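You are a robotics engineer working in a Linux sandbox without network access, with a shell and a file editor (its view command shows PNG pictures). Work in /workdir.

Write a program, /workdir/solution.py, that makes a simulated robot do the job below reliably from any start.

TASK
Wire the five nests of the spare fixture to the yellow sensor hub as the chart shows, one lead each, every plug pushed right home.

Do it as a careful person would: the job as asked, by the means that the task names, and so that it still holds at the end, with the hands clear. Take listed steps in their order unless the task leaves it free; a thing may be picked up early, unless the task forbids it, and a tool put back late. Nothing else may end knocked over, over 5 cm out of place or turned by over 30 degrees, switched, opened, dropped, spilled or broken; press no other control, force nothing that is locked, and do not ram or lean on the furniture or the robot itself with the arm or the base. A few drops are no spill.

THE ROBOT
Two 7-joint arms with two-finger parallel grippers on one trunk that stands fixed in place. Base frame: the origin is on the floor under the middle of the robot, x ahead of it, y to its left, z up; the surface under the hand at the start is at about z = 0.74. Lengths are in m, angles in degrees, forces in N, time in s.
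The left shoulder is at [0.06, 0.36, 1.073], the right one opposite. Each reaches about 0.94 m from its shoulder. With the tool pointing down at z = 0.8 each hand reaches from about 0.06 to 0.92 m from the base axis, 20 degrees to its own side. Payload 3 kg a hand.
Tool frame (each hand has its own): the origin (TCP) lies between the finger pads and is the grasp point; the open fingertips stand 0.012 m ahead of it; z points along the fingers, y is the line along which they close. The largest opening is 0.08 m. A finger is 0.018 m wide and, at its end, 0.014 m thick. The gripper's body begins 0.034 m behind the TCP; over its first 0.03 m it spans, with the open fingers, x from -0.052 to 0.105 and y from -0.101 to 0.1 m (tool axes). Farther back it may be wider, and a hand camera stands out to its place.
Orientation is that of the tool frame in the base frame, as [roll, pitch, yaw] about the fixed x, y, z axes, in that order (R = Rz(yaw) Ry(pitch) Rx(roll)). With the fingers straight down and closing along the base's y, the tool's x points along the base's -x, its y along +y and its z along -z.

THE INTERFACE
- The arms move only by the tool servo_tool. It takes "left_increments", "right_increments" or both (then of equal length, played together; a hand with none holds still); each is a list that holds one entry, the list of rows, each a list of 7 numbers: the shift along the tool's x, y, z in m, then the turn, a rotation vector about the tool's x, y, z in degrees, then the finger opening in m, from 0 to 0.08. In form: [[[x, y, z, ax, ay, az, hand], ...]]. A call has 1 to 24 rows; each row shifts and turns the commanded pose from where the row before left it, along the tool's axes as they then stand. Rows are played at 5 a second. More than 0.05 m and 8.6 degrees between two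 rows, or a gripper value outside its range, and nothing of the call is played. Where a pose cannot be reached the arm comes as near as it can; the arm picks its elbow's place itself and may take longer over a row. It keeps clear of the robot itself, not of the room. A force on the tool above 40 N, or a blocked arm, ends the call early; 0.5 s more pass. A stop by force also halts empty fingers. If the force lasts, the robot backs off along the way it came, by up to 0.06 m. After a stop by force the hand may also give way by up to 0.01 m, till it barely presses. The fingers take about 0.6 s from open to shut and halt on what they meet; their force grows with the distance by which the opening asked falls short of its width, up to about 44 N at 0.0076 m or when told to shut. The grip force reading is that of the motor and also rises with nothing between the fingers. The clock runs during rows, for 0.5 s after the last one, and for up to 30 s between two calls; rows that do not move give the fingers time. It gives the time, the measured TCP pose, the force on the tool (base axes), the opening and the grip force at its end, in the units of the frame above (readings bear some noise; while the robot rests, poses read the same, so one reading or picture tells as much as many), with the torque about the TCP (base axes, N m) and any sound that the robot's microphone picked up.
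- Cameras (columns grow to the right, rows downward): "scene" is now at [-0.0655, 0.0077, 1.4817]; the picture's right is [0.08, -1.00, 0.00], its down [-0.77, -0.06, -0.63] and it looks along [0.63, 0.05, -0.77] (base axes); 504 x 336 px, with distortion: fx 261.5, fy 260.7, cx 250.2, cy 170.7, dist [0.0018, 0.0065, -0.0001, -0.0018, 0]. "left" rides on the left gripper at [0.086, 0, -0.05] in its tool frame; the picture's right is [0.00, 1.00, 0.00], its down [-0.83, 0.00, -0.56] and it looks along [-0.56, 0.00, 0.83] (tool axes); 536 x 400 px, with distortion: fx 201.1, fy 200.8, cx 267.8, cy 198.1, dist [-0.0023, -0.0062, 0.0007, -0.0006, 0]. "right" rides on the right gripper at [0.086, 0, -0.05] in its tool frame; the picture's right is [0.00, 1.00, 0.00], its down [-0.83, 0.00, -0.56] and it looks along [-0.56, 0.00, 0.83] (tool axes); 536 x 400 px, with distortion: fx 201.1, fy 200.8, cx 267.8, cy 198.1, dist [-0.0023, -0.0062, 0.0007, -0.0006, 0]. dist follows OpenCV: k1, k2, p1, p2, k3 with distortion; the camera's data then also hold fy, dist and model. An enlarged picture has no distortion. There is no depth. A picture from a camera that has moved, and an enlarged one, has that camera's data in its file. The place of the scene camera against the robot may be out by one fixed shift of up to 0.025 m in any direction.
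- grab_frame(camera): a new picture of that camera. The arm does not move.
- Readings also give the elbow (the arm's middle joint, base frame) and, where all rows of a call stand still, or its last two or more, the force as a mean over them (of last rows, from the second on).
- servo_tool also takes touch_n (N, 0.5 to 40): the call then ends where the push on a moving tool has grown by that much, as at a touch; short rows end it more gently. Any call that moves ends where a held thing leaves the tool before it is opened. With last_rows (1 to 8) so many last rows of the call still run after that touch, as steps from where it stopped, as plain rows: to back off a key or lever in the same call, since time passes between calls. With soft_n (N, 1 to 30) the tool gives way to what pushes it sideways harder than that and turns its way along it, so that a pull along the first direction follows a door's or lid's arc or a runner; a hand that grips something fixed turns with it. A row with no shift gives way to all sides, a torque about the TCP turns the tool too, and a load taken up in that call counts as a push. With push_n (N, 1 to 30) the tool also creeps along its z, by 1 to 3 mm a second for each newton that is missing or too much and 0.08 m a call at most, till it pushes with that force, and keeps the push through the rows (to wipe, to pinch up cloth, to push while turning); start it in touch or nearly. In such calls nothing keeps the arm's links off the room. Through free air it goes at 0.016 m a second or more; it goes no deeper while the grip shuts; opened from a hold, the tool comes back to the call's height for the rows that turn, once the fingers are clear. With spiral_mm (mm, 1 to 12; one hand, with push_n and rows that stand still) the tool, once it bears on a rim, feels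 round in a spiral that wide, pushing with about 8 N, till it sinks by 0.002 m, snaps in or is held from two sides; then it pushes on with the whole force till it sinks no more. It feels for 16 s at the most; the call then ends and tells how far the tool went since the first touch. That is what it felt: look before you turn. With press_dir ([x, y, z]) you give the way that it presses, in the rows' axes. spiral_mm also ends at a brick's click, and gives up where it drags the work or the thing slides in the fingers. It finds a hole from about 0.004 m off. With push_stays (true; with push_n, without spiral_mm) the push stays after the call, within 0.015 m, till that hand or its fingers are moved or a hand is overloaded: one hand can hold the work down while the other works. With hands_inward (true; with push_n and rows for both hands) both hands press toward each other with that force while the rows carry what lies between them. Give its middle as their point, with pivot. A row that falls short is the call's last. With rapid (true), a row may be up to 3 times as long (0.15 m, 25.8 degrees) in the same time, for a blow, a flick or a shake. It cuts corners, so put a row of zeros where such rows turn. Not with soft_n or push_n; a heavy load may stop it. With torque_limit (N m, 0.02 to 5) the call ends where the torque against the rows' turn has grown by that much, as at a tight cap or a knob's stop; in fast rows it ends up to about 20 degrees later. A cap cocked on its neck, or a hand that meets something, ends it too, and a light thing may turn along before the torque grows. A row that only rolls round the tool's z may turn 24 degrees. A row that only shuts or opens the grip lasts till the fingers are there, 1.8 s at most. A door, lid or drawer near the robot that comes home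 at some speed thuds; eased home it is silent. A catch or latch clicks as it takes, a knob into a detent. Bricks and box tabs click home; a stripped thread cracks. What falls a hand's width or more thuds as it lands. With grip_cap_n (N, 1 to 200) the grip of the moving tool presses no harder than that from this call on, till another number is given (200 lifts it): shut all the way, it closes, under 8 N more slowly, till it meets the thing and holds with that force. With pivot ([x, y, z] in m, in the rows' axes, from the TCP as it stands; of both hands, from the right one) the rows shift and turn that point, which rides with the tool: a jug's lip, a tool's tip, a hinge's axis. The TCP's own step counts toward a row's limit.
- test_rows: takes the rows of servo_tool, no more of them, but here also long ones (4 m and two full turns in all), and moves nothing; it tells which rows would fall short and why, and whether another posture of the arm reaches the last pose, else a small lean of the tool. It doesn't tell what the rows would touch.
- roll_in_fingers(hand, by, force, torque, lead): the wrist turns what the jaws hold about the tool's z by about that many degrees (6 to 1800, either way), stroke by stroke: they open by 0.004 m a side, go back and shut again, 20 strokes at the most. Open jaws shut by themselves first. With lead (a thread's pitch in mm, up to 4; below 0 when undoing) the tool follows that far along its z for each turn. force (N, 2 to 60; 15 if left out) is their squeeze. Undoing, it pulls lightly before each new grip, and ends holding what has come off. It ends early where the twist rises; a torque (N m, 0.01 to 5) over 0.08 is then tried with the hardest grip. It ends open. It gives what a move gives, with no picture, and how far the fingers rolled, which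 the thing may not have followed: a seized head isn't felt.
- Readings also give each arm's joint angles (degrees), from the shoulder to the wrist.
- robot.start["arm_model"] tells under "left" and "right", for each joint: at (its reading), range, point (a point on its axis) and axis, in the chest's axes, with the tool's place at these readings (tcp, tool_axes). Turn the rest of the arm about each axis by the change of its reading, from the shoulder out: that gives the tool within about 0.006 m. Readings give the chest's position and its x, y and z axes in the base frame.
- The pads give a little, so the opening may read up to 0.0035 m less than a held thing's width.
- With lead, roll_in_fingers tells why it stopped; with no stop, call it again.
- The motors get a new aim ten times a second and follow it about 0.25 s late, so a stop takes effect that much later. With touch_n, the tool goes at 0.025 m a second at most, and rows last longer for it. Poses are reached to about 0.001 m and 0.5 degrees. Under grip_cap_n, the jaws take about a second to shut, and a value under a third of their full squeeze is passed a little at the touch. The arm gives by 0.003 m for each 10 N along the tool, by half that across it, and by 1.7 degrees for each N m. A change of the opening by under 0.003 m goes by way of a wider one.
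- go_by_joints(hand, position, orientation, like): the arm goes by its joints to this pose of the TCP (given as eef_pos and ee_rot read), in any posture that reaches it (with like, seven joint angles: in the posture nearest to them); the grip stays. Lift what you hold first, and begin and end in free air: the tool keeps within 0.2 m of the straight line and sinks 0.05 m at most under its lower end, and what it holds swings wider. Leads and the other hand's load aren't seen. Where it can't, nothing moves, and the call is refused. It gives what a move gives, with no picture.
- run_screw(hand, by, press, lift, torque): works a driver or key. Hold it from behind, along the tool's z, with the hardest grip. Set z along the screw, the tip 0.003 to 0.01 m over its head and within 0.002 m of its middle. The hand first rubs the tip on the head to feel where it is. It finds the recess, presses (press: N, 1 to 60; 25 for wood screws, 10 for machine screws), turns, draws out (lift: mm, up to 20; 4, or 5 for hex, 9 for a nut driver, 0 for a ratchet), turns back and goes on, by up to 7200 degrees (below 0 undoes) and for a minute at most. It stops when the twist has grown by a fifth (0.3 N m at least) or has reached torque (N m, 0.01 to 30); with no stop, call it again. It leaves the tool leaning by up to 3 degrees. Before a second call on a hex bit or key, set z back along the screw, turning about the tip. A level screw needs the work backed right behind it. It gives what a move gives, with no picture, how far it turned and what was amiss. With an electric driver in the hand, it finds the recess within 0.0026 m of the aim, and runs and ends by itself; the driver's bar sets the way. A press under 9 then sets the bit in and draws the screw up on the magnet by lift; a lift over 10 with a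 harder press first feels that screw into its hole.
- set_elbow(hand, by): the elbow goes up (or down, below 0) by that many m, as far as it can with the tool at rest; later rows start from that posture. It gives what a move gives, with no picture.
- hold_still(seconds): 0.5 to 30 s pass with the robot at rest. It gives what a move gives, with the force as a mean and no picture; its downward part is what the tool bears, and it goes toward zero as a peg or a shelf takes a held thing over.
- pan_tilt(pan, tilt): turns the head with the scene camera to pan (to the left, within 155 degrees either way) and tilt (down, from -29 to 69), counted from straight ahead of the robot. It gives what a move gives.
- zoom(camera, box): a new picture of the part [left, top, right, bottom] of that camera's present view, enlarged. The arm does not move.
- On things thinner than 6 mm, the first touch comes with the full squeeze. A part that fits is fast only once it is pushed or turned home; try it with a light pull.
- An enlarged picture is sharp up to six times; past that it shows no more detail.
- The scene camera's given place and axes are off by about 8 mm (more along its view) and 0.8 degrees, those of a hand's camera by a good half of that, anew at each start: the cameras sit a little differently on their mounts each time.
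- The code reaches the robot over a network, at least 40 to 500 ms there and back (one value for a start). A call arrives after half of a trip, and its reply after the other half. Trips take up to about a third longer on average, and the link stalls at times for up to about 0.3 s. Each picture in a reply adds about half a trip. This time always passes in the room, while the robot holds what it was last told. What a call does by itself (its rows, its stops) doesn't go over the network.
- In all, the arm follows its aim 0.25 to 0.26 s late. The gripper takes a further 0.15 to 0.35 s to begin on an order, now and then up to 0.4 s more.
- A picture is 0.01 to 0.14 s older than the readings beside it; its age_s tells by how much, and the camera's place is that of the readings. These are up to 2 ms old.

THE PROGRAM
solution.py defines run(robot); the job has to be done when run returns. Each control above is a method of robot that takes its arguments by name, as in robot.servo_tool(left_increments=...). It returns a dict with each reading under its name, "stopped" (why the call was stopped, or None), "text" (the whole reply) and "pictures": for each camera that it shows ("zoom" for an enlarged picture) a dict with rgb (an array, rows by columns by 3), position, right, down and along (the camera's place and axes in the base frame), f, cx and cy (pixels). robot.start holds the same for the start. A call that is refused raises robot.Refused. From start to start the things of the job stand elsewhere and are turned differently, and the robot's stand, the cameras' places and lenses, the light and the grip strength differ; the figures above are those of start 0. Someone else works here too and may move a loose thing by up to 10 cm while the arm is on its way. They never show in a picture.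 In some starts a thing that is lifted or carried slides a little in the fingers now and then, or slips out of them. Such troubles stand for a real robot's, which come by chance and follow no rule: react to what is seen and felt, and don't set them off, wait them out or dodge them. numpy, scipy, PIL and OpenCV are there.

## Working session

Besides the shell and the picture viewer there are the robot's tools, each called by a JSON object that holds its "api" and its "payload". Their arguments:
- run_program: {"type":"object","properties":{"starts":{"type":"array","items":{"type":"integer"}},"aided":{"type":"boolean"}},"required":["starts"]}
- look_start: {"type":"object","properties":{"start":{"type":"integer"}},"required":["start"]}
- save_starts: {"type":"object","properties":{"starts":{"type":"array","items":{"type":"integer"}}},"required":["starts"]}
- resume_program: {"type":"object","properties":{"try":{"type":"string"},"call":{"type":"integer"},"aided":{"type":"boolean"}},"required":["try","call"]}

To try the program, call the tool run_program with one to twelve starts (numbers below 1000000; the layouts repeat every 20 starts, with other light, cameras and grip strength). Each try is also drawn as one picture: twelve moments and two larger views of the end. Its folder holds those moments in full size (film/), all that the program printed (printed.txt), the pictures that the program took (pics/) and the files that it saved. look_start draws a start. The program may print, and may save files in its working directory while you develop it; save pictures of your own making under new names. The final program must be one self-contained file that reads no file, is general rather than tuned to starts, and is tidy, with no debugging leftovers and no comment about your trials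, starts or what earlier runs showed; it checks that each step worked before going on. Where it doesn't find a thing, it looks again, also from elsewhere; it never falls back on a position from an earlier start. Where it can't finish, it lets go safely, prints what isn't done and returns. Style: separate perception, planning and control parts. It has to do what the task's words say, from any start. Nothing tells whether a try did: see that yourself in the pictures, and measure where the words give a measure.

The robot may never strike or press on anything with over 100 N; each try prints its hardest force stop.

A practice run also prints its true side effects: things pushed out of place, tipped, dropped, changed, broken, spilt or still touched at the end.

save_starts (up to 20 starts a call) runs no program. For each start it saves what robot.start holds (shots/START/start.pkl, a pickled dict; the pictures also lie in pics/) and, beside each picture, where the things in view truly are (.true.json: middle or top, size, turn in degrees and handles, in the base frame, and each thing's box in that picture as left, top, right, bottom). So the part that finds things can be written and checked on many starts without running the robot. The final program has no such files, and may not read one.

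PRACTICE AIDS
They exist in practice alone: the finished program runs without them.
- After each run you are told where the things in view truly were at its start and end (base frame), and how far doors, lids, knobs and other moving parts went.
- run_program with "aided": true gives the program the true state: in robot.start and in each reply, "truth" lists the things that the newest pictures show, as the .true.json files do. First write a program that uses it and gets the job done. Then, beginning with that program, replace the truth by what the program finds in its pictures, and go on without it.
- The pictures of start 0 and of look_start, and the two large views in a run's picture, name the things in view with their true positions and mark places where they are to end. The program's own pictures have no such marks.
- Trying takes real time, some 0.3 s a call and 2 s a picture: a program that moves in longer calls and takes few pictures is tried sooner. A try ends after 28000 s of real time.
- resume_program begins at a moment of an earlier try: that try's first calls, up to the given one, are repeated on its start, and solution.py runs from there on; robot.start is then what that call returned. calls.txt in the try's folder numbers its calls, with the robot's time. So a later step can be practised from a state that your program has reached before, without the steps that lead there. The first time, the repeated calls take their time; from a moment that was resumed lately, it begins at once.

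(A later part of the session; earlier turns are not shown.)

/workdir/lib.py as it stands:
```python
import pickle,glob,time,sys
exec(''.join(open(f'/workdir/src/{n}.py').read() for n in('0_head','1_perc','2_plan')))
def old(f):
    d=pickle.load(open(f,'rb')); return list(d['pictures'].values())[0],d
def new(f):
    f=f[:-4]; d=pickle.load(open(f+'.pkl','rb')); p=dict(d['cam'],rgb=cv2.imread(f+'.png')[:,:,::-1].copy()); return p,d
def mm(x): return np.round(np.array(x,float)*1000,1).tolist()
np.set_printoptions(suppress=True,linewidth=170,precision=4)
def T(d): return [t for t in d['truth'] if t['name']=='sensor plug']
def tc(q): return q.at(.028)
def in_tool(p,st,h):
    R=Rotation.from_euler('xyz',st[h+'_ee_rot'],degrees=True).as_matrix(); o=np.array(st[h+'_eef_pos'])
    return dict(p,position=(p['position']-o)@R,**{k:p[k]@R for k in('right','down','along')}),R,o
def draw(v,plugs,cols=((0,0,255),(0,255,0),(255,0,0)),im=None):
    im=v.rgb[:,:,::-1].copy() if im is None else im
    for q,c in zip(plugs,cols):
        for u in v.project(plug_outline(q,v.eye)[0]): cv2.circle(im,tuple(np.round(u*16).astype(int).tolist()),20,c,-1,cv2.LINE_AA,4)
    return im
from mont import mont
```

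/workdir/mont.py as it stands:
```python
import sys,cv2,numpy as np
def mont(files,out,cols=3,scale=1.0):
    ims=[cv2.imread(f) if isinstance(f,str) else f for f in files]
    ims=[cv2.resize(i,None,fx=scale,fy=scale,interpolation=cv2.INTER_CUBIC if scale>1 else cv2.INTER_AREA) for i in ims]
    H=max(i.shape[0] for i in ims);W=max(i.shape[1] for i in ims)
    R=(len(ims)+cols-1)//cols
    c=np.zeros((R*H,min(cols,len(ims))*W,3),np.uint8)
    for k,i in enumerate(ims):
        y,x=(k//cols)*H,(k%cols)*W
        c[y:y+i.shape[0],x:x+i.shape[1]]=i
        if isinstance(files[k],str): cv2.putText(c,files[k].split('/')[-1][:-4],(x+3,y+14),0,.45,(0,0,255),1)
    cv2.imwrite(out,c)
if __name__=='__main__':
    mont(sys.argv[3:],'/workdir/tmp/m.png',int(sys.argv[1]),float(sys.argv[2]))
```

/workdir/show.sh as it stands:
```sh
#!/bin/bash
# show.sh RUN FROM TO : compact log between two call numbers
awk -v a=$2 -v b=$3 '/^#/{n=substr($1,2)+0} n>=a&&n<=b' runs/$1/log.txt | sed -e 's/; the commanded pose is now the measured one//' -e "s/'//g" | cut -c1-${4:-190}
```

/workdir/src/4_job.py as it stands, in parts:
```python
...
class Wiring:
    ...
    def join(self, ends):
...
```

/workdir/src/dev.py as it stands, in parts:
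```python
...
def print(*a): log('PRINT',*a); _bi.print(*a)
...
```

{"api": "run_program", "payload": {"starts": [1,2,3,5,6,7,8,9,10,13,14,16], "aided": true}}

```text
start 1: the program ran to its end; ended at 383 s after 173 calls; force stops 0; side effects: none; picture: runs/017_start1/film.png
truly, at the start (base frame, m): sensor lead middle [0.566, 0.488, 0.743]; sensor plug middle [0.718, 0.438, 0.747], turned -114.0 degrees; sensor plug middle [0.649, 0.429, 0.747], turned -114.0 degrees; sensor lead middle [0.569, 0.302, 0.743]; sensor plug middle [0.712, 0.374, 0.747], turned -74.0 degrees; sensor plug middle [0.669, 0.318, 0.747], turned -68.0 degrees; sensor lead middle [0.567, 0.324, 0.745]; sensor plug middle [0.716, 0.264, 0.747], turned -106.0 degrees; sensor plug middle [0.637, 0.254, 0.748], turned -123.0 degrees; sensor lead middle [0.608, -0.327, 0.743]; sensor plug middle [0.756, -0.266, 0.747], turned -73.0 degrees; sensor plug middle [0.709, -0.318, 0.747], turned -73.0 degrees; sensor lead middle [0.618, -0.373, 0.744]; sensor plug middle [0.773, -0.374, 0.747], turned -119.0 degrees; sensor plug middle [0.703, -0.377, 0.748], turned -119.0 degrees; wiring chart middle [0.912, 0.091, 0.873], turned -104.0 degrees
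truly, at the end (base frame, m): sensor lead middle [0.566, 0.488, 0.743]; sensor plug middle [0.718, 0.438, 0.747], turned -114.0 degrees; sensor plug middle [0.649, 0.429, 0.747], turned -114.0 degrees; sensor lead middle [0.569, 0.302, 0.743]; sensor plug middle [0.712, 0.374, 0.747], turned -74.0 degrees; sensor plug middle [0.669, 0.318, 0.747], turned -68.0 degrees; sensor lead middle [0.567, 0.324, 0.745]; sensor plug middle [0.716, 0.264, 0.747], turned -106.0 degrees; sensor plug middle [0.637, 0.254, 0.748], turned -123.0 degrees; sensor lead middle [0.606, -0.316, 0.743]; sensor plug middle [0.759, -0.267, 0.748], turned -77.0 degrees; sensor plug middle [0.708, -0.318, 0.748], turned -79.0 degrees; sensor lead middle [0.499, -0.081, 0.845]; sensor plug middle [0.568, -0.133, 0.79], turned -38.0 degrees; sensor plug middle [0.484, 0.024, 0.79], turned -128.0 degrees
nest 4 to hub B: the lead is caught fast
All five leads are wired.

start 2: the program ran to its end; ended at 394 s after 173 calls; force stops 0; side effects: none; picture: runs/017_start2/film.png
truly, at the start (base frame, m): sensor lead middle [0.71, 0.384, 0.743]; sensor plug middle [0.866, 0.414, 0.747], turned -81.0 degrees; sensor plug middle [0.812, 0.37, 0.747], turned -81.0 degrees; sensor lead middle [0.503, 0.33, 0.743]; sensor plug middle [0.662, 0.347, 0.747], turned -89.0 degrees; sensor plug middle [0.602, 0.31, 0.747], turned -89.0 degrees; sensor lead middle [0.664, 0.337, 0.748]; sensor plug middle [0.811, 0.293, 0.747], turned -104.0 degrees; sensor plug middle [0.745, 0.272, 0.747], turned -104.0 degrees; sensor lead middle [0.701, -0.253, 0.743]; sensor plug middle [0.842, -0.184, 0.747], turned -74.0 degrees; sensor plug middle [0.794, -0.235, 0.747], turned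 -74.0 degrees; sensor lead middle [0.604, -0.237, 0.747]; sensor plug middle [0.753, -0.289, 0.747], turned -113.0 degrees; sensor plug middle [0.684, -0.299, 0.747], turned -113.0 degrees
truly, at the end (base frame, m): sensor lead middle [0.71, 0.382, 0.743]; sensor plug middle [0.866, 0.414, 0.748], turned -82.0 degrees; sensor plug middle [0.812, 0.37, 0.748], turned -81.0 degrees; sensor lead middle [0.588, 0.367, 0.744]; sensor plug middle [0.733, 0.29, 0.748], turned -124.0 degrees; sensor plug middle [0.644, 0.284, 0.748], turned -129.0 degrees; sensor lead middle [0.626, 0.369, 0.747]; sensor plug middle [0.776, 0.31, 0.748], turned -101.0 degrees; sensor plug middle [0.686, 0.294, 0.748], turned -110.0 degrees; sensor lead middle [0.699, -0.248, 0.743]; sensor plug middle [0.842, -0.184, 0.748], turned -74.0 degrees; sensor plug middle [0.792, -0.235, 0.748], turned -76.0 degrees; sensor lead middle [0.629, 0.012, 0.89]; sensor plug middle [0.533, 0.074, 0.79], turned -134.0 degrees; sensor plug middle [0.618, -0.083, 0.79], turned 32.0 degrees
nest 4 to hub B: the lead has slipped out
All five leads are wired.

start 3: the program ran to its end; ended at 363 s after 150 calls; force stops 0; side effects: none; picture: runs/017_start3/film.png
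truly, at the start (base frame, m): sensor lead middle [0.711, 0.405, 0.743]; sensor plug middle [0.871, 0.408, 0.747], turned -94.0 degrees; sensor plug middle [0.808, 0.377, 0.747], turned -94.0 degrees; sensor lead middle [0.553, 0.386, 0.743]; sensor plug middle [0.706, 0.341, 0.747], turned -111.0 degrees; sensor plug middle [0.637, 0.33, 0.747], turned -111.0 degrees; sensor lead middle [0.602, 0.266, 0.743]; sensor plug middle [0.761, 0.288, 0.747], turned -88.0 degrees; sensor plug middle [0.702, 0.249, 0.747], turned -88.0 degrees; sensor lead middle [0.707, -0.324, 0.743]; sensor plug middle [0.845, -0.244, 0.747], turned -65.0 degrees; sensor plug middle [0.806, -0.302, 0.747], turned -65.0 degrees; sensor lead middle [0.559, -0.378, 0.743]; sensor plug middle [0.703, -0.448, 0.747], turned -121.0 degrees; sensor plug middle [0.633, -0.448, 0.747], turned -121.0 degrees
truly, at the end (base frame, m): sensor lead middle [0.711, 0.405, 0.743]; sensor plug middle [0.871, 0.408, 0.747], turned -94.0 degrees; sensor plug middle [0.808, 0.377, 0.747], turned -94.0 degrees; sensor lead middle [0.61, -0.027, 0.853]; sensor plug middle [0.533, 0.024, 0.79], turned -55.0 degrees; sensor plug middle [0.618, -0.133, 0.79], turned 143.0 degrees; sensor lead middle [0.602, 0.266, 0.743]; sensor plug middle [0.761, 0.288, 0.747], turned -88.0 degrees; sensor plug middle [0.702, 0.249, 0.747], turned -88.0 degrees; sensor lead middle [0.707, -0.324, 0.743]; sensor plug middle [0.845, -0.244, 0.747], turned -65.0 degrees; sensor plug middle [0.806, -0.302, 0.747], turned -65.0 degrees; sensor lead middle [0.559, -0.378, 0.743]; sensor plug middle [0.703, -0.448, 0.747], turned -121.0 degrees; sensor plug middle [0.633, -0.448, 0.747], turned -121.0 degrees
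All five leads are wired.

start 5: the program ran to its end; ended at 313 s after 152 calls; force stops 0; side effects: none; picture: runs/017_start5/film.png
truly, at the start (base frame, m): sensor lead middle [0.498, 0.277, 0.744]; sensor plug middle [0.64, 0.349, 0.747], turned -67.0 degrees; sensor plug middle [0.599, 0.292, 0.747], turned -70.0 degrees; sensor lead middle [0.684, 0.233, 0.743]; sensor plug middle [0.843, 0.252, 0.747], turned -89.0 degrees; sensor plug middle [0.784, 0.215, 0.747], turned -89.0 degrees; sensor lead middle [0.505, 0.188, 0.743]; sensor plug middle [0.66, 0.149, 0.747], turned -109.0 degrees; sensor plug middle [0.592, 0.136, 0.747], turned -110.0 degrees; sensor lead middle [0.557, -0.468, 0.743]; sensor plug middle [0.7, -0.398, 0.747], turned -69.0 degrees; sensor plug middle [0.657, -0.453, 0.747], turned -69.0 degrees; sensor lead middle [0.629, -0.525, 0.743]; sensor plug middle [0.769, -0.449, 0.747], turned -67.0 degrees; sensor plug middle [0.728, -0.506, 0.747], turned -67.0 degrees
truly, at the end (base frame, m): sensor lead middle [0.498, 0.276, 0.743]; sensor plug middle [0.641, 0.348, 0.747], turned -67.0 degrees; sensor plug middle [0.599, 0.291, 0.747], turned -70.0 degrees; sensor lead middle [0.684, 0.233, 0.743]; sensor plug middle [0.843, 0.252, 0.747], turned -89.0 degrees; sensor plug middle [0.784, 0.215, 0.747], turned -89.0 degrees; sensor lead middle [0.535, -0.184, 0.858]; sensor plug middle [0.619, -0.233, 0.79], turned 144.0 degrees; sensor plug middle [0.534, -0.076, 0.79], turned -53.0 degrees; sensor lead middle [0.557, -0.468, 0.743]; sensor plug middle [0.7, -0.398, 0.747], turned -69.0 degrees; sensor plug middle [0.657, -0.453, 0.747], turned -69.0 degrees; sensor lead middle [0.629, -0.525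, 0.743]; sensor plug middle [0.769, -0.449, 0.747], turned -67.0 degrees; sensor plug middle [0.728, -0.506, 0.747], turned -67.0 degrees
All five leads are wired.

start 6: the program ran to its end; ended at 443 s after 219 calls; force stops 0; side effects: none; picture: runs/017_start6/film.png
truly, at the start (base frame, m): sensor lead middle [0.509, 0.463, 0.743]; sensor plug middle [0.668, 0.476, 0.747], turned -91.0 degrees; sensor plug middle [0.608, 0.441, 0.747], turned -91.0 degrees; sensor lead middle [0.402, 0.38, 0.743]; sensor plug middle [0.559, 0.407, 0.747], turned -86.0 degrees; sensor plug middle [0.502, 0.366, 0.747], turned -86.0 degrees; sensor lead middle [0.507, 0.281, 0.743]; sensor plug middle [0.643, 0.341, 0.747], turned -57.0 degrees; sensor plug middle [0.614, 0.291, 0.747], turned -57.0 degrees; sensor lead middle [0.465, -0.272, 0.743]; sensor plug middle [0.62, -0.236, 0.747], turned -82.0 degrees; sensor plug middle [0.566, -0.28, 0.747], turned -82.0 degrees; sensor lead middle [0.535, -0.401, 0.743]; sensor plug middle [0.683, -0.341, 0.747], turned -73.0 degrees; sensor plug middle [0.636, -0.393, 0.747], turned -73.0 degrees; wiring chart middle [0.845, -0.077, 0.873], turned -107.0 degrees
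truly, at the end (base frame, m): sensor lead middle [0.509, 0.463, 0.743]; sensor plug middle [0.668, 0.476, 0.747], turned -91.0 degrees; sensor plug middle [0.608, 0.441, 0.747], turned -91.0 degrees; sensor lead middle [0.402, 0.38, 0.743]; sensor plug middle [0.559, 0.407, 0.747], turned -86.0 degrees; sensor plug middle [0.502, 0.366, 0.747], turned -86.0 degrees; sensor lead middle [0.526, 0.004, 0.87]; sensor plug middle [0.433, 0.074, 0.79], turned -79.0 degrees; sensor plug middle [0.518, -0.083, 0.79], turned -53.0 degrees; sensor lead middle [0.465, -0.272, 0.743]; sensor plug middle [0.62, -0.236, 0.747], turned -82.0 degrees; sensor plug middle [0.566, -0.28, 0.747], turned -82.0 degrees; sensor lead middle [0.535, -0.401, 0.743]; sensor plug middle [0.683, -0.341, 0.747], turned -73.0 degrees; sensor plug middle [0.636, -0.393, 0.747], turned -73.0 degrees
nest 4 to hub B: the plug was pulled out again
All five leads are wired.

start 7: the program ran to its end; ended at 343 s after 169 calls; force stops 0; side effects: none; picture: runs/017_start7/film.png
truly, at the start (base frame, m): sensor lead middle [0.549, 0.463, 0.743]; sensor plug middle [0.706, 0.495, 0.747], turned -84.0 degrees; sensor plug middle [0.65, 0.453, 0.747], turned -84.0 degrees; sensor lead middle [0.611, 0.343, 0.743]; sensor plug middle [0.748, 0.424, 0.747], turned -65.0 degrees; sensor plug middle [0.709, 0.366, 0.747], turned -65.0 degrees; sensor lead middle [0.686, 0.306, 0.746]; sensor plug middle [0.836, 0.348, 0.747], turned -74.0 degrees; sensor plug middle [0.788, 0.296, 0.747], turned -74.0 degrees; sensor lead middle [0.59, -0.18, 0.749]; sensor plug middle [0.725, -0.256, 0.747], turned -120.0 degrees; sensor plug middle [0.655, -0.257, 0.747], turned -120.0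 degrees; sensor lead middle [0.638, -0.36, 0.743]; sensor plug middle [0.797, -0.365, 0.747], turned -97.0 degrees; sensor plug middle [0.733, -0.393, 0.747], turned -97.0 degrees
truly, at the end (base frame, m): sensor lead middle [0.549, 0.463, 0.743]; sensor plug middle [0.706, 0.495, 0.747], turned -84.0 degrees; sensor plug middle [0.65, 0.453, 0.747], turned -84.0 degrees; sensor lead middle [0.611, 0.343, 0.743]; sensor plug middle [0.748, 0.424, 0.747], turned -65.0 degrees; sensor plug middle [0.709, 0.366, 0.747], turned -65.0 degrees; sensor lead middle [0.589, -0.035, 0.872]; sensor plug middle [0.668, -0.083, 0.79], turned 170.0 degrees; sensor plug middle [0.583, 0.074, 0.79], turned -71.0 degrees; sensor lead middle [0.59, -0.18, 0.749]; sensor plug middle [0.725, -0.256, 0.747], turned -120.0 degrees; sensor plug middle [0.655, -0.257, 0.747], turned -120.0 degrees; sensor lead middle [0.638, -0.36, 0.743]; sensor plug middle [0.797, -0.365, 0.747], turned -97.0 degrees; sensor plug middle [0.733, -0.393, 0.747], turned -97.0 degrees
All five leads are wired.

start 8: the program ran to its end; ended at 296 s after 156 calls; force stops 0; side effects: none; picture: runs/017_start8/film.png
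truly, at the start (base frame, m): sensor lead middle [0.436, 0.404, 0.745]; sensor plug middle [0.595, 0.421, 0.747], turned -90.0 degrees; sensor plug middle [0.535, 0.384, 0.747], turned -88.0 degrees; sensor lead middle [0.597, 0.403, 0.746]; sensor plug middle [0.746, 0.439, 0.747], turned -73.0 degrees; sensor plug middle [0.699, 0.386, 0.747], turned -73.0 degrees; sensor lead middle [0.497, 0.357, 0.743]; sensor plug middle [0.653, 0.323, 0.747], turned -108.0 degrees; sensor plug middle [0.585, 0.307, 0.747], turned -108.0 degrees; sensor lead middle [0.596, -0.187, 0.766]; sensor plug middle [0.716, -0.282, 0.747], turned -129.0 degrees; sensor plug middle [0.646, -0.272, 0.747], turned -129.0 degrees; sensor lead middle [0.428, -0.324, 0.743]; sensor plug middle [0.588, -0.325, 0.747], turned -96.0 degrees; sensor plug middle [0.525, -0.355, 0.747], turned -96.0 degrees
truly, at the end (base frame, m): sensor lead middle [0.437, 0.396, 0.743]; sensor plug middle [0.595, 0.419, 0.747], turned -90.0 degrees; sensor plug middle [0.537, 0.383, 0.748], turned -84.0 degrees; sensor lead middle [0.595, 0.404, 0.746]; sensor plug middle [0.746, 0.439, 0.748], turned -73.0 degrees; sensor plug middle [0.696, 0.385, 0.748], turned -74.0 degrees; sensor lead middle [0.482, -0.034, 0.858]; sensor plug middle [0.568, -0.083, 0.79], turned 146.0 degrees; sensor plug middle [0.483, 0.074, 0.79], turned -57.0 degrees; sensor lead middle [0.596, -0.187, 0.766]; sensor plug middle [0.716, -0.282, 0.747], turned -129.0 degrees; sensor plug middle [0.646, -0.272, 0.747], turned -129.0 degrees; sensor lead middle [0.428, -0.324, 0.743]; sensor plug middle [0.588, -0.325, 0.747], turned -96.0 degrees; sensor plug middle [0.525, -0.355, 0.747], turned -96.0 degrees
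All five leads are wired.

start 9: the program ran to its end; ended at 312 s after 153 calls; force stops 0; side effects: none; picture: runs/017_start9/film.png
truly, at the start (base frame, m): sensor lead middle [0.457, 0.335, 0.743]; sensor plug middle [0.617, 0.345, 0.747], turned -92.0 degrees; sensor plug middle [0.556, 0.311, 0.747], turned -92.0 degrees; sensor lead middle [0.54, 0.325, 0.747]; sensor plug middle [0.675, 0.248, 0.747], turned -119.0 degrees; sensor plug middle [0.604, 0.246, 0.747], turned -119.0 degrees; sensor lead middle [0.49, 0.192, 0.743]; sensor plug middle [0.65, 0.187, 0.747], turned -97.0 degrees; sensor plug middle [0.586, 0.159, 0.747], turned -97.0 degrees; sensor lead middle [0.442, -0.322, 0.743]; sensor plug middle [0.586, -0.392, 0.747], turned -121.0 degrees; sensor plug middle [0.516, -0.392, 0.747], turned -121.0 degrees; sensor lead middle [0.443, -0.562, 0.743]; sensor plug middle [0.586, -0.489, 0.747], turned -69.0 degrees; sensor plug middle [0.543, -0.545, 0.747], turned -69.0 degrees
truly, at the end (base frame, m): sensor lead middle [0.457, 0.335, 0.743]; sensor plug middle [0.617, 0.345, 0.747], turned -92.0 degrees; sensor plug middle [0.556, 0.311, 0.747], turned -92.0 degrees; sensor lead middle [0.54, 0.325, 0.747]; sensor plug middle [0.675, 0.248, 0.747], turned -119.0 degrees; sensor plug middle [0.604, 0.246, 0.747], turned -119.0 degrees; sensor lead middle [0.49, 0.192, 0.743]; sensor plug middle [0.65, 0.187, 0.747], turned -97.0 degrees; sensor plug middle [0.586, 0.159, 0.747], turned -97.0 degrees; sensor lead middle [0.574, -0.136, 0.878]; sensor plug middle [0.484, -0.076, 0.791], turned -140.0 degrees; sensor plug middle [0.568, -0.233, 0.79], turned 12.0 degrees; sensor lead middle [0.443,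 -0.562, 0.743]; sensor plug middle [0.586, -0.489, 0.747], turned -69.0 degrees; sensor plug middle [0.543, -0.545, 0.747], turned -69.0 degrees
All five leads are wired.

start 10: the program ran to its end; ended at 501 s after 257 calls; force stops 0; side effects: none; picture: runs/017_start10/film.png
truly, at the start (base frame, m): sensor lead middle [0.562, 0.443, 0.743]; sensor plug middle [0.721, 0.447, 0.747], turned -94.0 degrees; sensor plug middle [0.659, 0.415, 0.747], turned -94.0 degrees; sensor lead middle [0.44, 0.362, 0.743]; sensor plug middle [0.599, 0.344, 0.747], turned -102.0 degrees; sensor plug middle [0.533, 0.321, 0.747], turned -102.0 degrees; sensor lead middle [0.522, 0.291, 0.743]; sensor plug middle [0.682, 0.277, 0.747], turned -102.0 degrees; sensor plug middle [0.616, 0.255, 0.747], turned -102.0 degrees; sensor lead middle [0.522, -0.287, 0.743]; sensor plug middle [0.682, -0.294, 0.747], turned -103.0 degrees; sensor plug middle [0.616, -0.316, 0.747], turned -103.0 degrees; sensor lead middle [0.496, -0.383, 0.743]; sensor plug middle [0.656, -0.389, 0.747], turned -97.0 degrees; sensor plug middle [0.591, -0.417, 0.747], turned -97.0 degrees; wiring chart middle [0.849, -0.052, 0.873], turned -95.0 degrees
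truly, at the end (base frame, m): sensor lead middle [0.562, 0.443, 0.743]; sensor plug middle [0.721, 0.447, 0.747], turned -94.0 degrees; sensor plug middle [0.659, 0.415, 0.747], turned -94.0 degrees; sensor lead middle [0.44, 0.362, 0.743]; sensor plug middle [0.599, 0.344, 0.747], turned -102.0 degrees; sensor plug middle [0.533, 0.321, 0.747], turned -102.0 degrees; sensor lead middle [0.522, 0.291, 0.743]; sensor plug middle [0.682, 0.277, 0.747], turned -102.0 degrees; sensor plug middle [0.616, 0.255, 0.747], turned -102.0 degrees; sensor lead middle [0.494, -0.044, 0.832]; sensor plug middle [0.434, 0.024, 0.79], turned -78.0 degrees; sensor plug middle [0.518, -0.133, 0.79], turned -169.0 degrees; sensor lead middle [0.496, -0.383, 0.743]; sensor plug middle [0.656, -0.389, 0.747], turned -97.0 degrees; sensor plug middle [0.591, -0.417, 0.747], turned -97.0 degrees
nest 4 to hub B: the plug has shifted in the fingers
All five leads are wired.

start 13: the program ran to its end; ended at 347 s after 155 calls; force stops 0; side effects: none; picture: runs/017_start13/film.png
truly, at the start (base frame, m): sensor lead middle [0.665, 0.337, 0.743]; sensor plug middle [0.815, 0.392, 0.747], turned -76.0 degrees; sensor plug middle [0.766, 0.342, 0.747], turned -76.0 degrees; sensor lead middle [0.541, 0.299, 0.744]; sensor plug middle [0.701, 0.297, 0.748], turned -94.0 degrees; sensor plug middle [0.638, 0.268, 0.747], turned -96.0 degrees; sensor lead middle [0.701, 0.197, 0.743]; sensor plug middle [0.84, 0.261, 0.747], turned -60.0 degrees; sensor plug middle [0.807, 0.199, 0.747], turned -60.0 degrees; sensor lead middle [0.546, -0.312, 0.743]; sensor plug middle [0.703, -0.345, 0.747], turned -113.0 degrees; sensor plug middle [0.633, -0.354,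 0.747], turned -113.0 degrees; sensor lead middle [0.641, -0.5, 0.743]; sensor plug middle [0.783, -0.427, 0.747], turned -68.0 degrees; sensor plug middle [0.741, -0.483, 0.747], turned -68.0 degrees
truly, at the end (base frame, m): sensor lead middle [0.665, 0.337, 0.743]; sensor plug middle [0.815, 0.392, 0.747], turned -76.0 degrees; sensor plug middle [0.766, 0.342, 0.747], turned -76.0 degrees; sensor lead middle [0.541, 0.299, 0.744]; sensor plug middle [0.701, 0.297, 0.748], turned -94.0 degrees; sensor plug middle [0.638, 0.268, 0.747], turned -96.0 degrees; sensor lead middle [0.701, 0.197, 0.743]; sensor plug middle [0.84, 0.261, 0.747], turned -60.0 degrees; sensor plug middle [0.807, 0.199, 0.747], turned -60.0 degrees; sensor lead middle [0.546, -0.312, 0.743]; sensor plug middle [0.703, -0.345, 0.747], turned -113.0 degrees; sensor plug middle [0.633, -0.354, 0.747], turned -113.0 degrees; sensor lead middle [0.56, -0.094, 0.909]; sensor plug middle [0.618, -0.183, 0.791], turned 16.0 degrees; sensor plug middle [0.533, -0.026, 0.79], turned -144.0 degrees
All five leads are wired.

start 14: the program ran to its end; ended at 318 s after 158 calls; force stops 0; side effects: none; picture: runs/017_start14/film.png
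truly, at the start (base frame, m): sensor lead middle [0.562, 0.363, 0.743]; sensor plug middle [0.722, 0.358, 0.747], turned -97.0 degrees; sensor plug middle [0.658, 0.33, 0.747], turned -97.0 degrees; sensor lead middle [0.464, 0.301, 0.743]; sensor plug middle [0.623, 0.286, 0.747], turned -101.0 degrees; sensor plug middle [0.557, 0.262, 0.747], turned -101.0 degrees; sensor lead middle [0.548, 0.232, 0.743]; sensor plug middle [0.706, 0.255, 0.747], turned -90.0 degrees; sensor plug middle [0.647, 0.219, 0.747], turned -90.0 degrees; sensor lead middle [0.515, -0.335, 0.743]; sensor plug middle [0.675, -0.346, 0.747], turned -100.0 degrees; sensor plug middle [0.609, -0.372, 0.747], turned -100.0 degrees; sensor lead middle [0.51, -0.419, 0.743]; sensor plug middle [0.669, -0.436, 0.747], turned -101.0 degrees; sensor plug middle [0.603, -0.459, 0.747], turned -101.0 degrees; wiring chart middle [0.903, -0.197, 0.873], turned -73.0 degrees
truly, at the end (base frame, m): sensor lead middle [0.483, -0.134, 0.855]; sensor plug middle [0.568, -0.183, 0.79], turned 145.0 degrees; sensor plug middle [0.484, -0.026, 0.79], turned -54.0 degrees; sensor lead middle [0.464, 0.301, 0.743]; sensor plug middle [0.623, 0.286, 0.747], turned -101.0 degrees; sensor plug middle [0.557, 0.262, 0.747], turned -101.0 degrees; sensor lead middle [0.548, 0.232, 0.743]; sensor plug middle [0.706, 0.255, 0.747], turned -90.0 degrees; sensor plug middle [0.647, 0.219, 0.747], turned -90.0 degrees; sensor lead middle [0.515, -0.335, 0.743]; sensor plug middle [0.675, -0.346, 0.747], turned -100.0 degrees; sensor plug middle [0.609, -0.372, 0.747], turned -100.0 degrees; sensor lead middle [0.51, -0.419, 0.743]; sensor plug middle [0.669, -0.436, 0.747], turned -101.0 degrees; sensor plug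 middle [0.603, -0.459, 0.747], turned -101.0 degrees
All five leads are wired.

start 16: the program ran to its end; ended at 339 s after 176 calls; force stops 0; side effects: none; picture: runs/017_start16/film.png
truly, at the start (base frame, m): sensor lead middle [0.402, 0.323, 0.743]; sensor plug middle [0.559, 0.351, 0.747], turned -85.0 degrees; sensor plug middle [0.502, 0.31, 0.747], turned -85.0 degrees; sensor lead middle [0.459, 0.21, 0.743]; sensor plug middle [0.615, 0.243, 0.747], turned -83.0 degrees; sensor plug middle [0.56, 0.2, 0.747], turned -83.0 degrees; sensor lead middle [0.49, 0.152, 0.743]; sensor plug middle [0.65, 0.158, 0.747], turned -93.0 degrees; sensor plug middle [0.588, 0.125, 0.747], turned -93.0 degrees; sensor lead middle [0.428, -0.388, 0.748]; sensor plug middle [0.568, -0.386, 0.747], turned -115.0 degrees; sensor plug middle [0.498, -0.391, 0.747], turned -119.0 degrees; sensor lead middle [0.5, -0.452, 0.745]; sensor plug middle [0.659, -0.469, 0.747], turned -101.0 degrees; sensor plug middle [0.593, -0.492, 0.747], turned -102.0 degrees; wiring chart middle [0.84, -0.084, 0.873], turned -85.0 degrees
truly, at the end (base frame, m): sensor lead middle [0.402, 0.323, 0.743]; sensor plug middle [0.559, 0.351, 0.747], turned -85.0 degrees; sensor plug middle [0.502, 0.31, 0.747], turned -85.0 degrees; sensor lead middle [0.511, -0.129, 0.85]; sensor plug middle [0.433, -0.076, 0.79], turned -57.0 degrees; sensor plug middle [0.518, -0.233, 0.79], turned 146.0 degrees; sensor lead middle [0.49, 0.152, 0.743]; sensor plug middle [0.65, 0.158, 0.747], turned -93.0 degrees; sensor plug middle [0.588, 0.125, 0.747], turned -93.0 degrees; sensor lead middle [0.428, -0.388, 0.748]; sensor plug middle [0.568, -0.386, 0.747],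 turned -115.0 degrees; sensor plug middle [0.498, -0.391, 0.747], turned -119.0 degrees; sensor lead middle [0.5, -0.452, 0.745]; sensor plug middle [0.659, -0.469, 0.747], turned -101.0 degrees; sensor plug middle [0.593, -0.492, 0.747], turned -102.0 degrees
All five leads are wired.
```

```bash
cd /workdir; for s in 1 2 3 5 6 7 8 9 10 13 14 16; do f=runs/017_start$s/log.txt; echo "== $s $(grep -c HANG $f) hangs; $(grep BYHAND $f | cut -c1-90) $(grep HOME $f | awk '{printf "%s ",$3}')"; grep "TEXT" $f | grep -v "snap\|touch$\|first touch\|it sank" | cut -c1-150 | sort | uniq -c | sort -rn | head -4; done
```

```text
== 1 8 hangs;  True True 
== 2 8 hangs;  True True 
      1    TEXT stopped in row 12 (left hand): the held thing left the tool; the commanded pose is now the measured one
      1    TEXT heard: thud
== 3 8 hangs;  True True 
== 5 8 hangs;  True True 
== 6 12 hangs; BYHAND True [[-16.6, -6.7, 0.0], [-17.0, 4.7, 0.0]] True True 
      1    TEXT heard: pop
== 7 11 hangs; BYHAND True [[4.9, -0.1, 0.0], [-2.0, -9.9, 0.0]] True True 
== 8 11 hangs;  True True 
== 9 8 hangs;  True True 
== 10 23 hangs; BYHAND True [[-2.4, 3.1, 0.0], [-6.6, -0.7, 0.0]] True True 
      1    TEXT heard: pop
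== 13 8 hangs;  True True 
== 14 11 hangs;  True True 
== 16 13 hangs; BYHAND True [[-15.9, 8.8, 0.0], [-7.2, 2.9, 0.0]] True True 
```

```bash
cd /workdir; ./show.sh 017_start8 60 160 150 | grep -v "TEXT\|press"
```

```text
#60 t133.2 catch  R14 [510,130,1026] F[0,0,0] g80.0 J[35,12,12,121,9,15,-42]
 HANG 0062 [551.9, 255.3, 980.4] err[1.9, 7.3, -0.6] ax[0.01, -0.07] exp[550.5, 245.5, 974.4] 
#63 t136.6 catch  R5 [519,191,1007] F[0,1,1] g80.0 J[41,22,9,110,3,16,-33]
 HANG 0065 [549.5, 248.8, 981.8] err[-0.5, 0.8, 0.8] ax[0.02, -0.03] 
 HANG 0067 [549.4, 248.5, 981.8] err[-0.6, 0.5, 0.8] ax[0.02, -0.02] 
 HANG 0069 [549.4, 248.6, 981.8] err[-0.6, 0.6, 0.8] ax[0.02, -0.02] 
#70 t143.1 catch  R8 [526,252,992] F[1,0,0] g80.0 J[47,31,6,96,-1,21,-27]
#71 t145.9 catch  R8 [547,246,993] F[0,0,0] g32.1 J[45,33,6,94,0,22,-29]
#72 t147.4 catch/grip  R3 [547,246,993] F[0,0,1] g13.8 J[45,33,6,94,0,22,-29]
 HELD 0074 right [6.3, 0.7, 11.1] slant 31.5 tilt 12 true [4.4, 0.3, 12.5] tilt 11
#76 t154.7 hand_over  L21 [533,398,1211] F[-1,0,0] g13.7 J[54,-52,-57,134,-2,51,-154] R21 [533,138,1210] F[0,-1,-1] g13.8 J[7,3,39,113,25,19,-128]
#77 t159.7 hand_over  L22 [483,246,1077] F[-1,0,0] g13.8 J[66,-49,-68,153,41,38,-110] R22 [558,298,1441] F[0,0,0] g13.8 J[33,32,32,52,-34,29,-161]
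#78 t161.0 hand_over/grip  L3 [483,246,1077] F[1,-1,0] g26.6 J[67,-49,-68,153,41,38,-110]
#80 t164.8 hand_over/grip  L3 [483,246,1077] F[0,0,0] g79.9 J[67,-49,-68,153,41,38,-110]
#82 t168.6 catch  L11 [482,366,1108] F[0,0,1] g79.9 J[45,-28,-52,132,8,73,-83]
 HANG 0084 [483.4, 251.1, 1043.4] err[1.4, -7.7, -2.6] ax[-0.04, 0.14] exp[482.6, 244.4, 1055.5] 
#85 t172.0 catch  L4 [492,326,1069] F[-1,0,0] g79.9 J[49,-24,-52,136,12,65,-85]
 HANG 0087 [480.7, 266.5, 1046.0] err[0.7, 0.5, -0.0] ax[-0.05, 0.06] 
 HANG 0089 [483.6, 257.0, 1045.7] err[0.5, 1.1, 0.7] ax[-0.04, 0.03] 
 HANG 0091 [483.7, 256.5, 1045.7] err[0.6, 0.6, 0.7] ax[-0.04, 0.04] 
 HANG 0093 [481.9, 263.6, 1045.7] err[0.9, 1.7, 0.7] ax[-0.04, 0.1] 
 HANG 0095 [481.7, 264.1, 1045.7] err[0.7, 1.1, 0.7] ax[-0.04, 0.08] 
 HANG 0097 [482.1, 263.7, 1045.8] err[0.1, 1.8, 0.8] ax[-0.04, 0.09] 
#98 t183.0 catch  L8 [504,268,1057] F[0,0,1] g79.9 J[53,-18,-48,135,14,62,-80]
#99 t185.9 catch  L8 [483,264,1058] F[0,1,0] g31.9 J[51,-22,-45,139,12,61,-77]
#100 t187.5 catch/grip  L3 [483,264,1058] F[0,0,0] g13.9 J[51,-22,-45,139,12,61,-77]
 HELD 0102 left [6.4, 1.0, 13.0] slant 24.2 tilt 10 true [5.4, 0.4, 13.1] tilt 11
#104 t193.3 carry  L14 [533,396,1179] F[0,1,0] g13.9 J[36,-21,-39,121,0,74,-41] R14 [533,135,1180] F[0,0,0] g13.8 J[2,12,45,99,6,47,-163]
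#105 t196.7 carry  L14 [461,107,1069] F[0,0,0] g13.9 J[35,-16,-1,139,-8,49,38] R14 [568,-81,1070] F[1,0,0] g13.8 J[-4,12,34,103,-2,74,-149]
#106 t198.3 carry  L5 [462,108,961] F[0,0,-1] g13.9 J[33,-6,0,147,-13,29,43] R5 [572,-81,965] F[1,-1,0] g13.8 J[0,32,30,92,-1,85,-149]
#107 t199.2 plug_in  R2 [570,-81,946] F[1,0,0] g13.8 J[0,33,29,93,-1,83,-149]
#110 t201.9 plug_in  R5 [565,-82,875] F[0,0,0] g13.8 J[1,38,28,96,-3,76,-150]
 HELD 0112 right [5.7, 0.8, 11.5] slant 27.8 tilt 2 true [4.5, 0.4, 12.4] tilt 0
#113 t205.8 plug_in/push_home  R8 [568,-82,831] F[1,0,-1] g13.8 J[1,42,27,97,-5,69,-150]
#115 t208.4 plug_in/push_home {touch_n: 4} R5 [568,-81,819] F[0,0,0] g13.8 J[2,42,27,97,-6,68,-149]
#118 t216.8 plug_in/push_home {touch_n: 3.5} R11 [570,-82,803] F[0,0,0] g13.8 J[2,45,26,96,-7,68,-149]
#122 t222.9 plug_in/withdraw/grip  R3 [570,-82,803] F[-1,0,0] g28.0 J[2,45,26,95,-7,69,-149]
#123 t225.5 plug_in/withdraw {touch_n: 6} R8 [598,-82,823] F[-1,0,0] g28.0 J[3,47,26,88,-7,73,-150]
#124 t228.3 plug_in/withdraw {touch_n: 4} R9 [618,-83,858] F[0,0,1] g28.0 J[4,31,23,110,-18,40,-141]
#125 t235.0 plug_in/withdraw/rise {touch_n: 4} R24 [617,-82,974] F[0,0,0] g28.0 J[0,20,28,108,-12,53,-145]
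#126 t236.2 plug_in/withdraw/park/rise  R3 [617,-82,1022] F[0,0,0] g28.0 J[0,16,29,106,-9,58,-147]
#127 t241.2 plug_in/withdraw/park  R22 [449,-501,1092] F[-1,0,0] g80.1 J[-25,-24,4,141,2,63,-112]
#129 t243.6 plug_in  L4 [483,73,948] F[1,0,0] g13.8 J[30,0,2,144,-41,19,70]
#132 t246.3 plug_in  L5 [483,73,878] F[0,0,0] g13.8 J[31,10,0,141,-62,13,89]
 HELD 0134 left [6.2, 0.9, 13.1] slant 24.6 tilt 1 true [5.2, -0.1, 13.3] tilt 3
#135 t250.2 plug_in/push_home  L8 [484,72,832] F[0,0,-2] g13.8 J[34,18,-4,137,-77,10,105]
#137 t252.9 plug_in/push_home {touch_n: 4} L5 [481,73,821] F[0,0,0] g13.8 J[34,20,-5,136,-80,10,107]
#140 t260.4 plug_in/push_home {touch_n: 3.5} L11 [482,73,805] F[-1,1,0] g13.8 J[36,23,-6,134,-88,10,116]
#144 t266.7 plug_in/withdraw/grip  L3 [482,73,805] F[0,0,0] g28.0 J[36,23,-6,134,-88,10,116]
#145 t269.3 plug_in/withdraw {touch_n: 6} L8 [456,73,825] F[1,1,1] g28.0 J[37,17,-5,139,-85,12,115]
#146 t272.1 plug_in/withdraw {touch_n: 4} L9 [436,72,861] F[0,0,0] g28.0 J[13,10,23,142,-9,27,43]
#147 t278.6 plug_in/withdraw/rise {touch_n: 4} L23 [435,72,974] F[-1,0,0] g28.0 J[12,-5,25,140,3,44,34]
#148 t279.8 plug_in/withdraw/park/rise  L3 [436,74,1024] F[0,0,0] g28.0 J[12,-10,24,136,5,52,33]
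#149 t284.7 plug_in/withdraw/park  L22 [451,500,1094] F[0,1,0] g80.4 J[7,-26,-24,139,-12,65,-99]
#150 t288.9 inspect  L18 [404,111,984] F[0,0,-1] g80.4 J[13,-19,24,154,8,33,10]
 HOME 0152 True [567, -81] [0.79]
 HOME 0153 True [482, 74] [0.79]
#154 t291.3 inspect/park/rise  L2 [404,110,1029] F[0,0,0] g80.4 J[14,-24,22,151,9,41,9]
#155 t295.5 inspect/park  L18 [451,499,1100] F[0,0,1] g80.4 J[10,-27,-26,139,-13,66,-98]
PRINT All five leads are wired.
#156 t296.5 park  L2 [451,499,1100] F[0,1,0] g80.4 J[10,-27,-26,139,-13,66,-98] R2 [450,-500,1100] F[0,0,0] g80.1 J[-25,-24,4,139,2,65,-111]
END 296.5
```

```bash
cd /workdir; grep -B22 -A3 "heard: pop" runs/017_start6/log.txt | grep -v "first touch\|it sank" | sed -e "s/'//g" | cut -c1-150; echo; grep -B12 -A22 "shifted" runs/017_start10/log.txt | grep -v "first touch\|it sank" | sed -e "s/'//g" | cut -c1-150;  echo; grep -B7 -A1 "caught fast" runs/017_start1/log.txt | sed -e "s/'//g" | cut -c1-150
```

```text
#113 t214.9 carry  L15 [412,108,1070] F[0,0,0] g13.8 J[25,-24,11,146,-1,50,37] R15 [527,-84,1074] F[1,1,0] g14.1 J[16,4,13,111,3,73,-152]
#114 t216.5 carry  L5 [411,107,958] F[1,0,0] g13.8 J[22,-13,15,154,-7,28,43] R5 [527,-86,964] F[0,-1,0] g14.1 J[14,21,13,104,7,80,-155]
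#115 t217.5 plug_in  R2 [527,-85,944] F[-1,0,1] g14.1 J[14,22,13,105,7,78,-155]
#118 t220.2 plug_in  R5 [525,-82,873] F[-1,0,0] g14.1 J[16,29,11,107,7,70,-156]
 HELD 0120 right [-1.0, 0.7, 13.1] slant 29.7 tilt 1 true [-1.2, 0.3, 12.7] tilt 5
#121 t224.0 plug_in/push_home  R8 [524,-82,827] F[1,-1,0] g14.1 J[16,34,11,106,7,66,-157]
#123 t226.7 plug_in/push_home {touch_n: 4} R5 [525,-81,817] F[0,0,0] g14.1 J[16,35,11,106,7,65,-157]
#124 t231.6 plug_in/push_home/press {push_n: 20, spiral_mm: 4} R8 [524,-82,801] F[0,0,1] g14.1 J[16,38,11,105,6,65,-156]
   TEXT heard: snap
#126 t234.5 plug_in/push_home {touch_n: 3.5} R11 [524,-82,801] F[0,0,-1] g14.1 J[16,37,11,105,6,65,-156]
   TEXT stopped in row 6 (right hand): touch
#128 t237.7 plug_in/push_home/press {push_n: 18} R8 [525,-82,800] F[-5,-4,21] g14.1 J[16,38,11,104,6,66,-156]
#130 t241.2 plug_in/withdraw/grip  R3 [525,-82,801] F[-1,0,0] g27.9 J[16,38,11,104,6,66,-156]
#131 t242.9 plug_in/withdraw {touch_n: 6} R8 [532,-82,800] F[0,1,1] g28.2 J[15,39,11,103,5,66,-156]
   TEXT stopped in row 4 (right hand): touch
#133 t245.6 plug_in/withdraw {touch_n: 4} R16 [534,-82,803] F[-1,-1,3] g27.8 J[16,37,11,104,5,64,-156]
   TEXT stopped in row 5 (right hand): touch
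#135 t251.9 plug_in/withdraw/rise {touch_n: 4} R18 [534,-82,890] F[-1,0,-1] g27.8 J[14,28,13,105,5,72,-155]
#136 t257.1 plug_in/withdraw/rise {touch_n: 4} R18 [533,-83,979] F[0,-1,-1] g28.0 J[13,21,14,102,7,82,-154]
#137 t258.3 plug_in/withdraw/park/rise  R3 [532,-82,1030] F[0,1,0] g28.1 J[12,18,15,99,7,88,-153]
   TEXT heard: pop
#138 t264.3 plug_in/withdraw/park  R24 [449,-502,1098] F[0,0,-1] g80.1 J[-12,-24,-6,139,-2,64,-107]
PRINT nest 4 to hub B: the plug was pulled out again
#140 t266.3 hold_up/park  R2 [450,-500,1099] F[0,0,0] g80.1 J[-12,-25,-6,140,-2,64,-106]

   TEXT stopped in row 7 (right hand): touch
#151 t278.5 plug_in/push_home/press {push_n: 18} R8 [523,-133,803] F[-6,-3,17] g14.1 J[49,38,-29,108,30,71,-177]
#153 t281.8 plug_in/withdraw/grip  R3 [523,-133,803] F[0,-1,0] g28.2 J[49,38,-29,108,30,70,-177]
#154 t284.5 plug_in/withdraw {touch_n: 6} R8 [553,-132,824] F[1,0,-1] g28.2 J[46,40,-28,102,28,75,-176]
#155 t287.3 plug_in/withdraw {touch_n: 4} R9 [574,-134,857] F[0,0,-1] g28.2 J[59,26,-35,124,25,36,-173]
#156 t294.1 plug_in/withdraw/rise {touch_n: 4} R24 [573,-134,974] F[0,0,0] g28.2 J[67,12,-44,122,11,49,-164]
#157 t295.4 plug_in/withdraw/park/rise  R3 [573,-134,1025] F[1,0,0] g28.2 J[68,6,-45,119,6,55,-160]
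#158 t300.4 plug_in/withdraw/park  R22 [449,-501,1094] F[0,0,1] g79.7 J[29,-35,-43,139,-25,69,-88]
#160 t302.9 plug_in  L4 [433,23,947] F[0,0,-1] g3.9 J[34,0,7,144,-50,23,86]
#163 t305.7 plug_in  L5 [432,21,876] F[0,0,-1] g3.9 J[35,10,5,141,-70,19,105]
 HELD 0165 left None true [29.5, -15.9, 57.9] tilt 20
#166 t308.8 plug_in/rise  L4 [432,22,960] F[0,-1,0] g3.9 J[34,-2,8,145,-46,24,84]
PRINT nest 4 to hub B: the plug has shifted in the fingers
#168 t311.3 unplug  L4 [414,58,960] F[0,0,-1] g3.9 J[37,-7,4,148,-14,31,53]
#169 t317.1 unplug  R23 [554,-132,1037] F[0,1,0] g36.4 J[57,21,-41,98,20,93,-170]
#170 t319.7 unplug  R10 [554,-132,897] F[1,-1,0] g36.4 J[55,33,-38,104,27,78,-176]
#172 t324.5 unplug {touch_n: 8} R12 [554,-133,837] F[-1,0,0] g36.4 J[53,38,-36,105,31,73,-178]
#173 t327.5 unplug {touch_n: 8} R9 [520,-141,813] F[0,0,0] g36.4 J[55,36,-35,113,32,67,-179]
#174 t328.8 unplug {touch_n: 8} R3 [520,-133,803] F[0,1,0] g36.4 J[56,38,-35,112,34,67,-180]
#175 t330.4 unplug/grip  R3 [520,-133,803] F[0,-1,0] g14.6 J[56,38,-35,112,34,67,-180]
#176 t333.2 unplug  R11 [520,-133,833] F[-1,0,1] g14.6 J[56,34,-36,113,31,69,-178]
   TEXT heard: pop
#177 t339.4 unplug/rise {touch_n: 5} R13 [519,-134,960] F[0,0,-1] g14.6 J[61,20,-41,111,22,80,-171]
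 HELD 0178 right [4.3, 0.1, 12.5] slant 25.9 tilt 1 true [4.8, -0.6, 12.1] tilt 1
#180 t345.6 hand_over  L20 [450,-57,1086] F[0,1,-1] g3.9 J[49,-7,-2,134,1,24,-31] R20 [501,-283,1084] F[1,0,0] g14.6 J[53,-26,-47,137,1,59,-158]
#181 t350.2 hand_over  L20 [485,-170,1210] F[1,1,0] g3.9 J[57,1,-5,115,21,16,-120] R20 [483,-431,1210] F[0,1,-1] g14.6 J[40,-53,-51,138,4,56,-162]
#182 t355.2 hand_over  L22 [435,-323,1078] F[0,0,0] g3.9 J[53,27,10,93,121,17,-133] R22 [507,-271,1439] F[0,-1,-1] g14.6 J[75,-64,-42,127,-26,36,-192]
#183 t356.6 hand_over/grip  L3 [436,-324,1079] F[1,0,1] g25.6 J[53,27,10,92,121,17,-132]
#185 t360.5 hand_over/grip  L3 [436,-324,1079] F[-1,0,0] g79.5 J[53,27,10,92,121,17,-132]
#187 t364.4 catch  L11 [432,-200,1105] F[0,0,-1] g79.5 J[54,11,-2,106,34,46,-48]
 HANG 0189 [464.6, -319.7, 1008.8] err[2.3, -7.6, -3.2] ax[-0.26, 0.06] exp[433.4, -323.3, 1055.5] 
#190 t368.3 catch  L7 [474,-247,1035] F[-1,1,0] g79.5 J[53,26,-1,94,35,44,-50]
 HANG 0192 [463.3, -312.5, 1011.8] err[1.0, -0.5, -0.2] ax[-0.27, 0.05] 
 HANG 0194 [463.3, -312.5, 1011.8] err[1.1, -0.5, -0.2] ax[-0.27, 0.05] 
 HANG 0196 [463.3, -312.4, 1011.8] err[1.1, -0.4, -0.2] ax[-0.27, 0.05] 

   TEXT stopped in row 5 (right hand): touch
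#50 t102.8 pick/take_plug/close_on_table  R2 [758,-268,757] F[-1,0,0] g30.4 J[9,52,-3,88,17,38,-176]
#51 t104.6 pick/take_plug/close_on_table/grip  R3 [758,-276,756] F[-1,-14,0] g13.8 J[9,52,-4,88,16,38,-177]
#52 t106.0 pick/lift {touch_n: 5} R11 [758,-277,756] F[0,-2,0] g13.7 J[9,52,-3,88,16,38,-177]
   TEXT stopped in row 3 (right hand): touch
#54 t108.5 pick/lift  R3 [758,-267,778] F[0,-1,0] g13.7 J[9,49,-3,89,16,40,-176]
#55 t110.3 pick/lift/grip  R3 [758,-268,778] F[0,1,0] g29.4 J[9,49,-3,89,16,40,-176]
PRINT nest 4 to hub B: the lead is caught fast
#57 t114.6 pick/park/rise  R11 [758,-268,1029] F[0,0,0] g29.4 J[10,28,-5,85,11,64,-170]
```

```bash
cd /workdir; grep "HELD\|HANG\|hand_over" runs/017_start6/log.txt | head -16 | cut -c1-140; ls runs/017_start6/film; python3 - <<'E'
from lib import *
import os
fs=sorted(glob.glob('runs/017_start6/p/*in_fingers*png'))[:4]+sorted(glob.glob('runs/017_start6/p/*steady*png'))[1:5:3]
os.system('python3 mont.py 3 0.8 '+' '.join(fs))
for f in fs[:4]:
    p,d=new(f); h=f[:-4].split('_')[-1]; p,R,o=in_tool(p,d['state'],h)
    for l in d['truth']:
        if l['name']=='sensor lead' and l['top_z']>.9: print(f[-35:],[mm((np.array(c)-o)@R) for c in l['corners']],l['top_z'])
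E
```

```text
 HANG 0076 [510.4, 306.2, 984.7] err[6.3, 23.3, -2.3] ax[-0.12, 0.03] exp[500.1, 280.5, 974.4] 
 HANG 0079 [503.0, 285.0, 986.6] err[-1.2, 1.8, -0.4] ax[-0.19, -0.18] 
 HANG 0081 [502.9, 284.8, 986.7] err[-1.3, 1.6, -0.3] ax[-0.19, -0.19] 
 HANG 0083 [503.0, 284.9, 986.6] err[-1.2, 1.7, -0.3] ax[-0.19, -0.19] 
 HELD 0088 right [-1.4, 0.7, 13.3] slant 28.6 tilt 15 true [-1.0, 0.3, 12.7] tilt 19
#90 t176.7 hand_over  L21 [482,432,1210] F[0,0,0] g13.8 J[48,-63,-55,138,-9,57,-151] R21 [484,173,1210] F[0,-1,-1] g14.1 J[33,1,18,115,19,16
#91 t181.7 hand_over  L22 [434,280,1076] F[0,0,0] g13.8 J[53,-58,-66,161,30,42,-104] R22 [508,334,1440] F[0,0,0] g14.2 J[46,31,17,52,-30,29,
#92 t183.2 hand_over/grip  L3 [434,280,1076] F[-1,0,1] g25.9 J[53,-58,-66,161,30,42,-104]
#94 t187.1 hand_over/grip  L3 [434,280,1076] F[0,1,1] g80.0 J[53,-58,-66,161,30,42,-104]
 HANG 0098 [427.1, 271.8, 1050.3] err[0.3, -17.2, -3.7] ax[0.12, -0.04] exp[432.2, 279.5, 1055.5] 
 HANG 0101 [426.9, 288.5, 1053.3] err[0.0, -0.4, -0.6] ax[0.13, 0.1] 
 HANG 0103 [426.7, 288.5, 1053.5] err[-0.1, -0.4, -0.5] ax[0.13, 0.1] 
 HANG 0105 [426.8, 288.6, 1053.5] err[-0.0, -0.3, -0.5] ax[0.13, 0.1] 
 HELD 0110 left [6.4, 0.5, 10.4] slant 25.8 tilt 10 true [4.7, 0.2, 10.8] tilt 11
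 HELD 0120 right [-1.0, 0.7, 13.1] slant 29.7 tilt 1 true [-1.2, 0.3, 12.7] tilt 5
 HANG 0149 [514.4, 319.7, 1013.6] err[9.3, 17.7, -9.4] ax[-0.07, -0.06] exp[469.0, 354.9, 1055.5] 
00_0s.png
01_24s.png
02_51s.png
03_68s.png
04_92s.png
05_120s.png
06_157s.png
07_197s.png
08_246s.png
09_299s.png
10_375s.png
11_443s.png
6/p/0088_catch-in_fingers_right.png [[-112.3, -83.9, -375.2], [-116.9, -92.9, -399.7], [-85.6, -51.0, -172.9], [-80.5, -46.7, -158.3]] 1.423
t6/p/0110_catch-in_fingers_left.png [[-39.3, -24.9, -88.0], [-24.5, -11.8, -50.6], [-136.7, 0.0, -348.1], [-136.7, 0.0, -348.1]] 1.436
p/0117_plug_in-in_fingers_right.png [[-111.4, -191.6, 25.9], [-16.8, 0.1, -10.9], [-23.6, -6.7, -55.0], [-112.0, -191.5, 20.5]] 1.033
p/0120_plug_in-in_fingers_right.png [[-144.4, -188.1, -36.8], [-15.8, 0.4, -10.1], [-23.8, -8.4, -60.4], [-145.0, -187.1, -42.2]] 1.025
```

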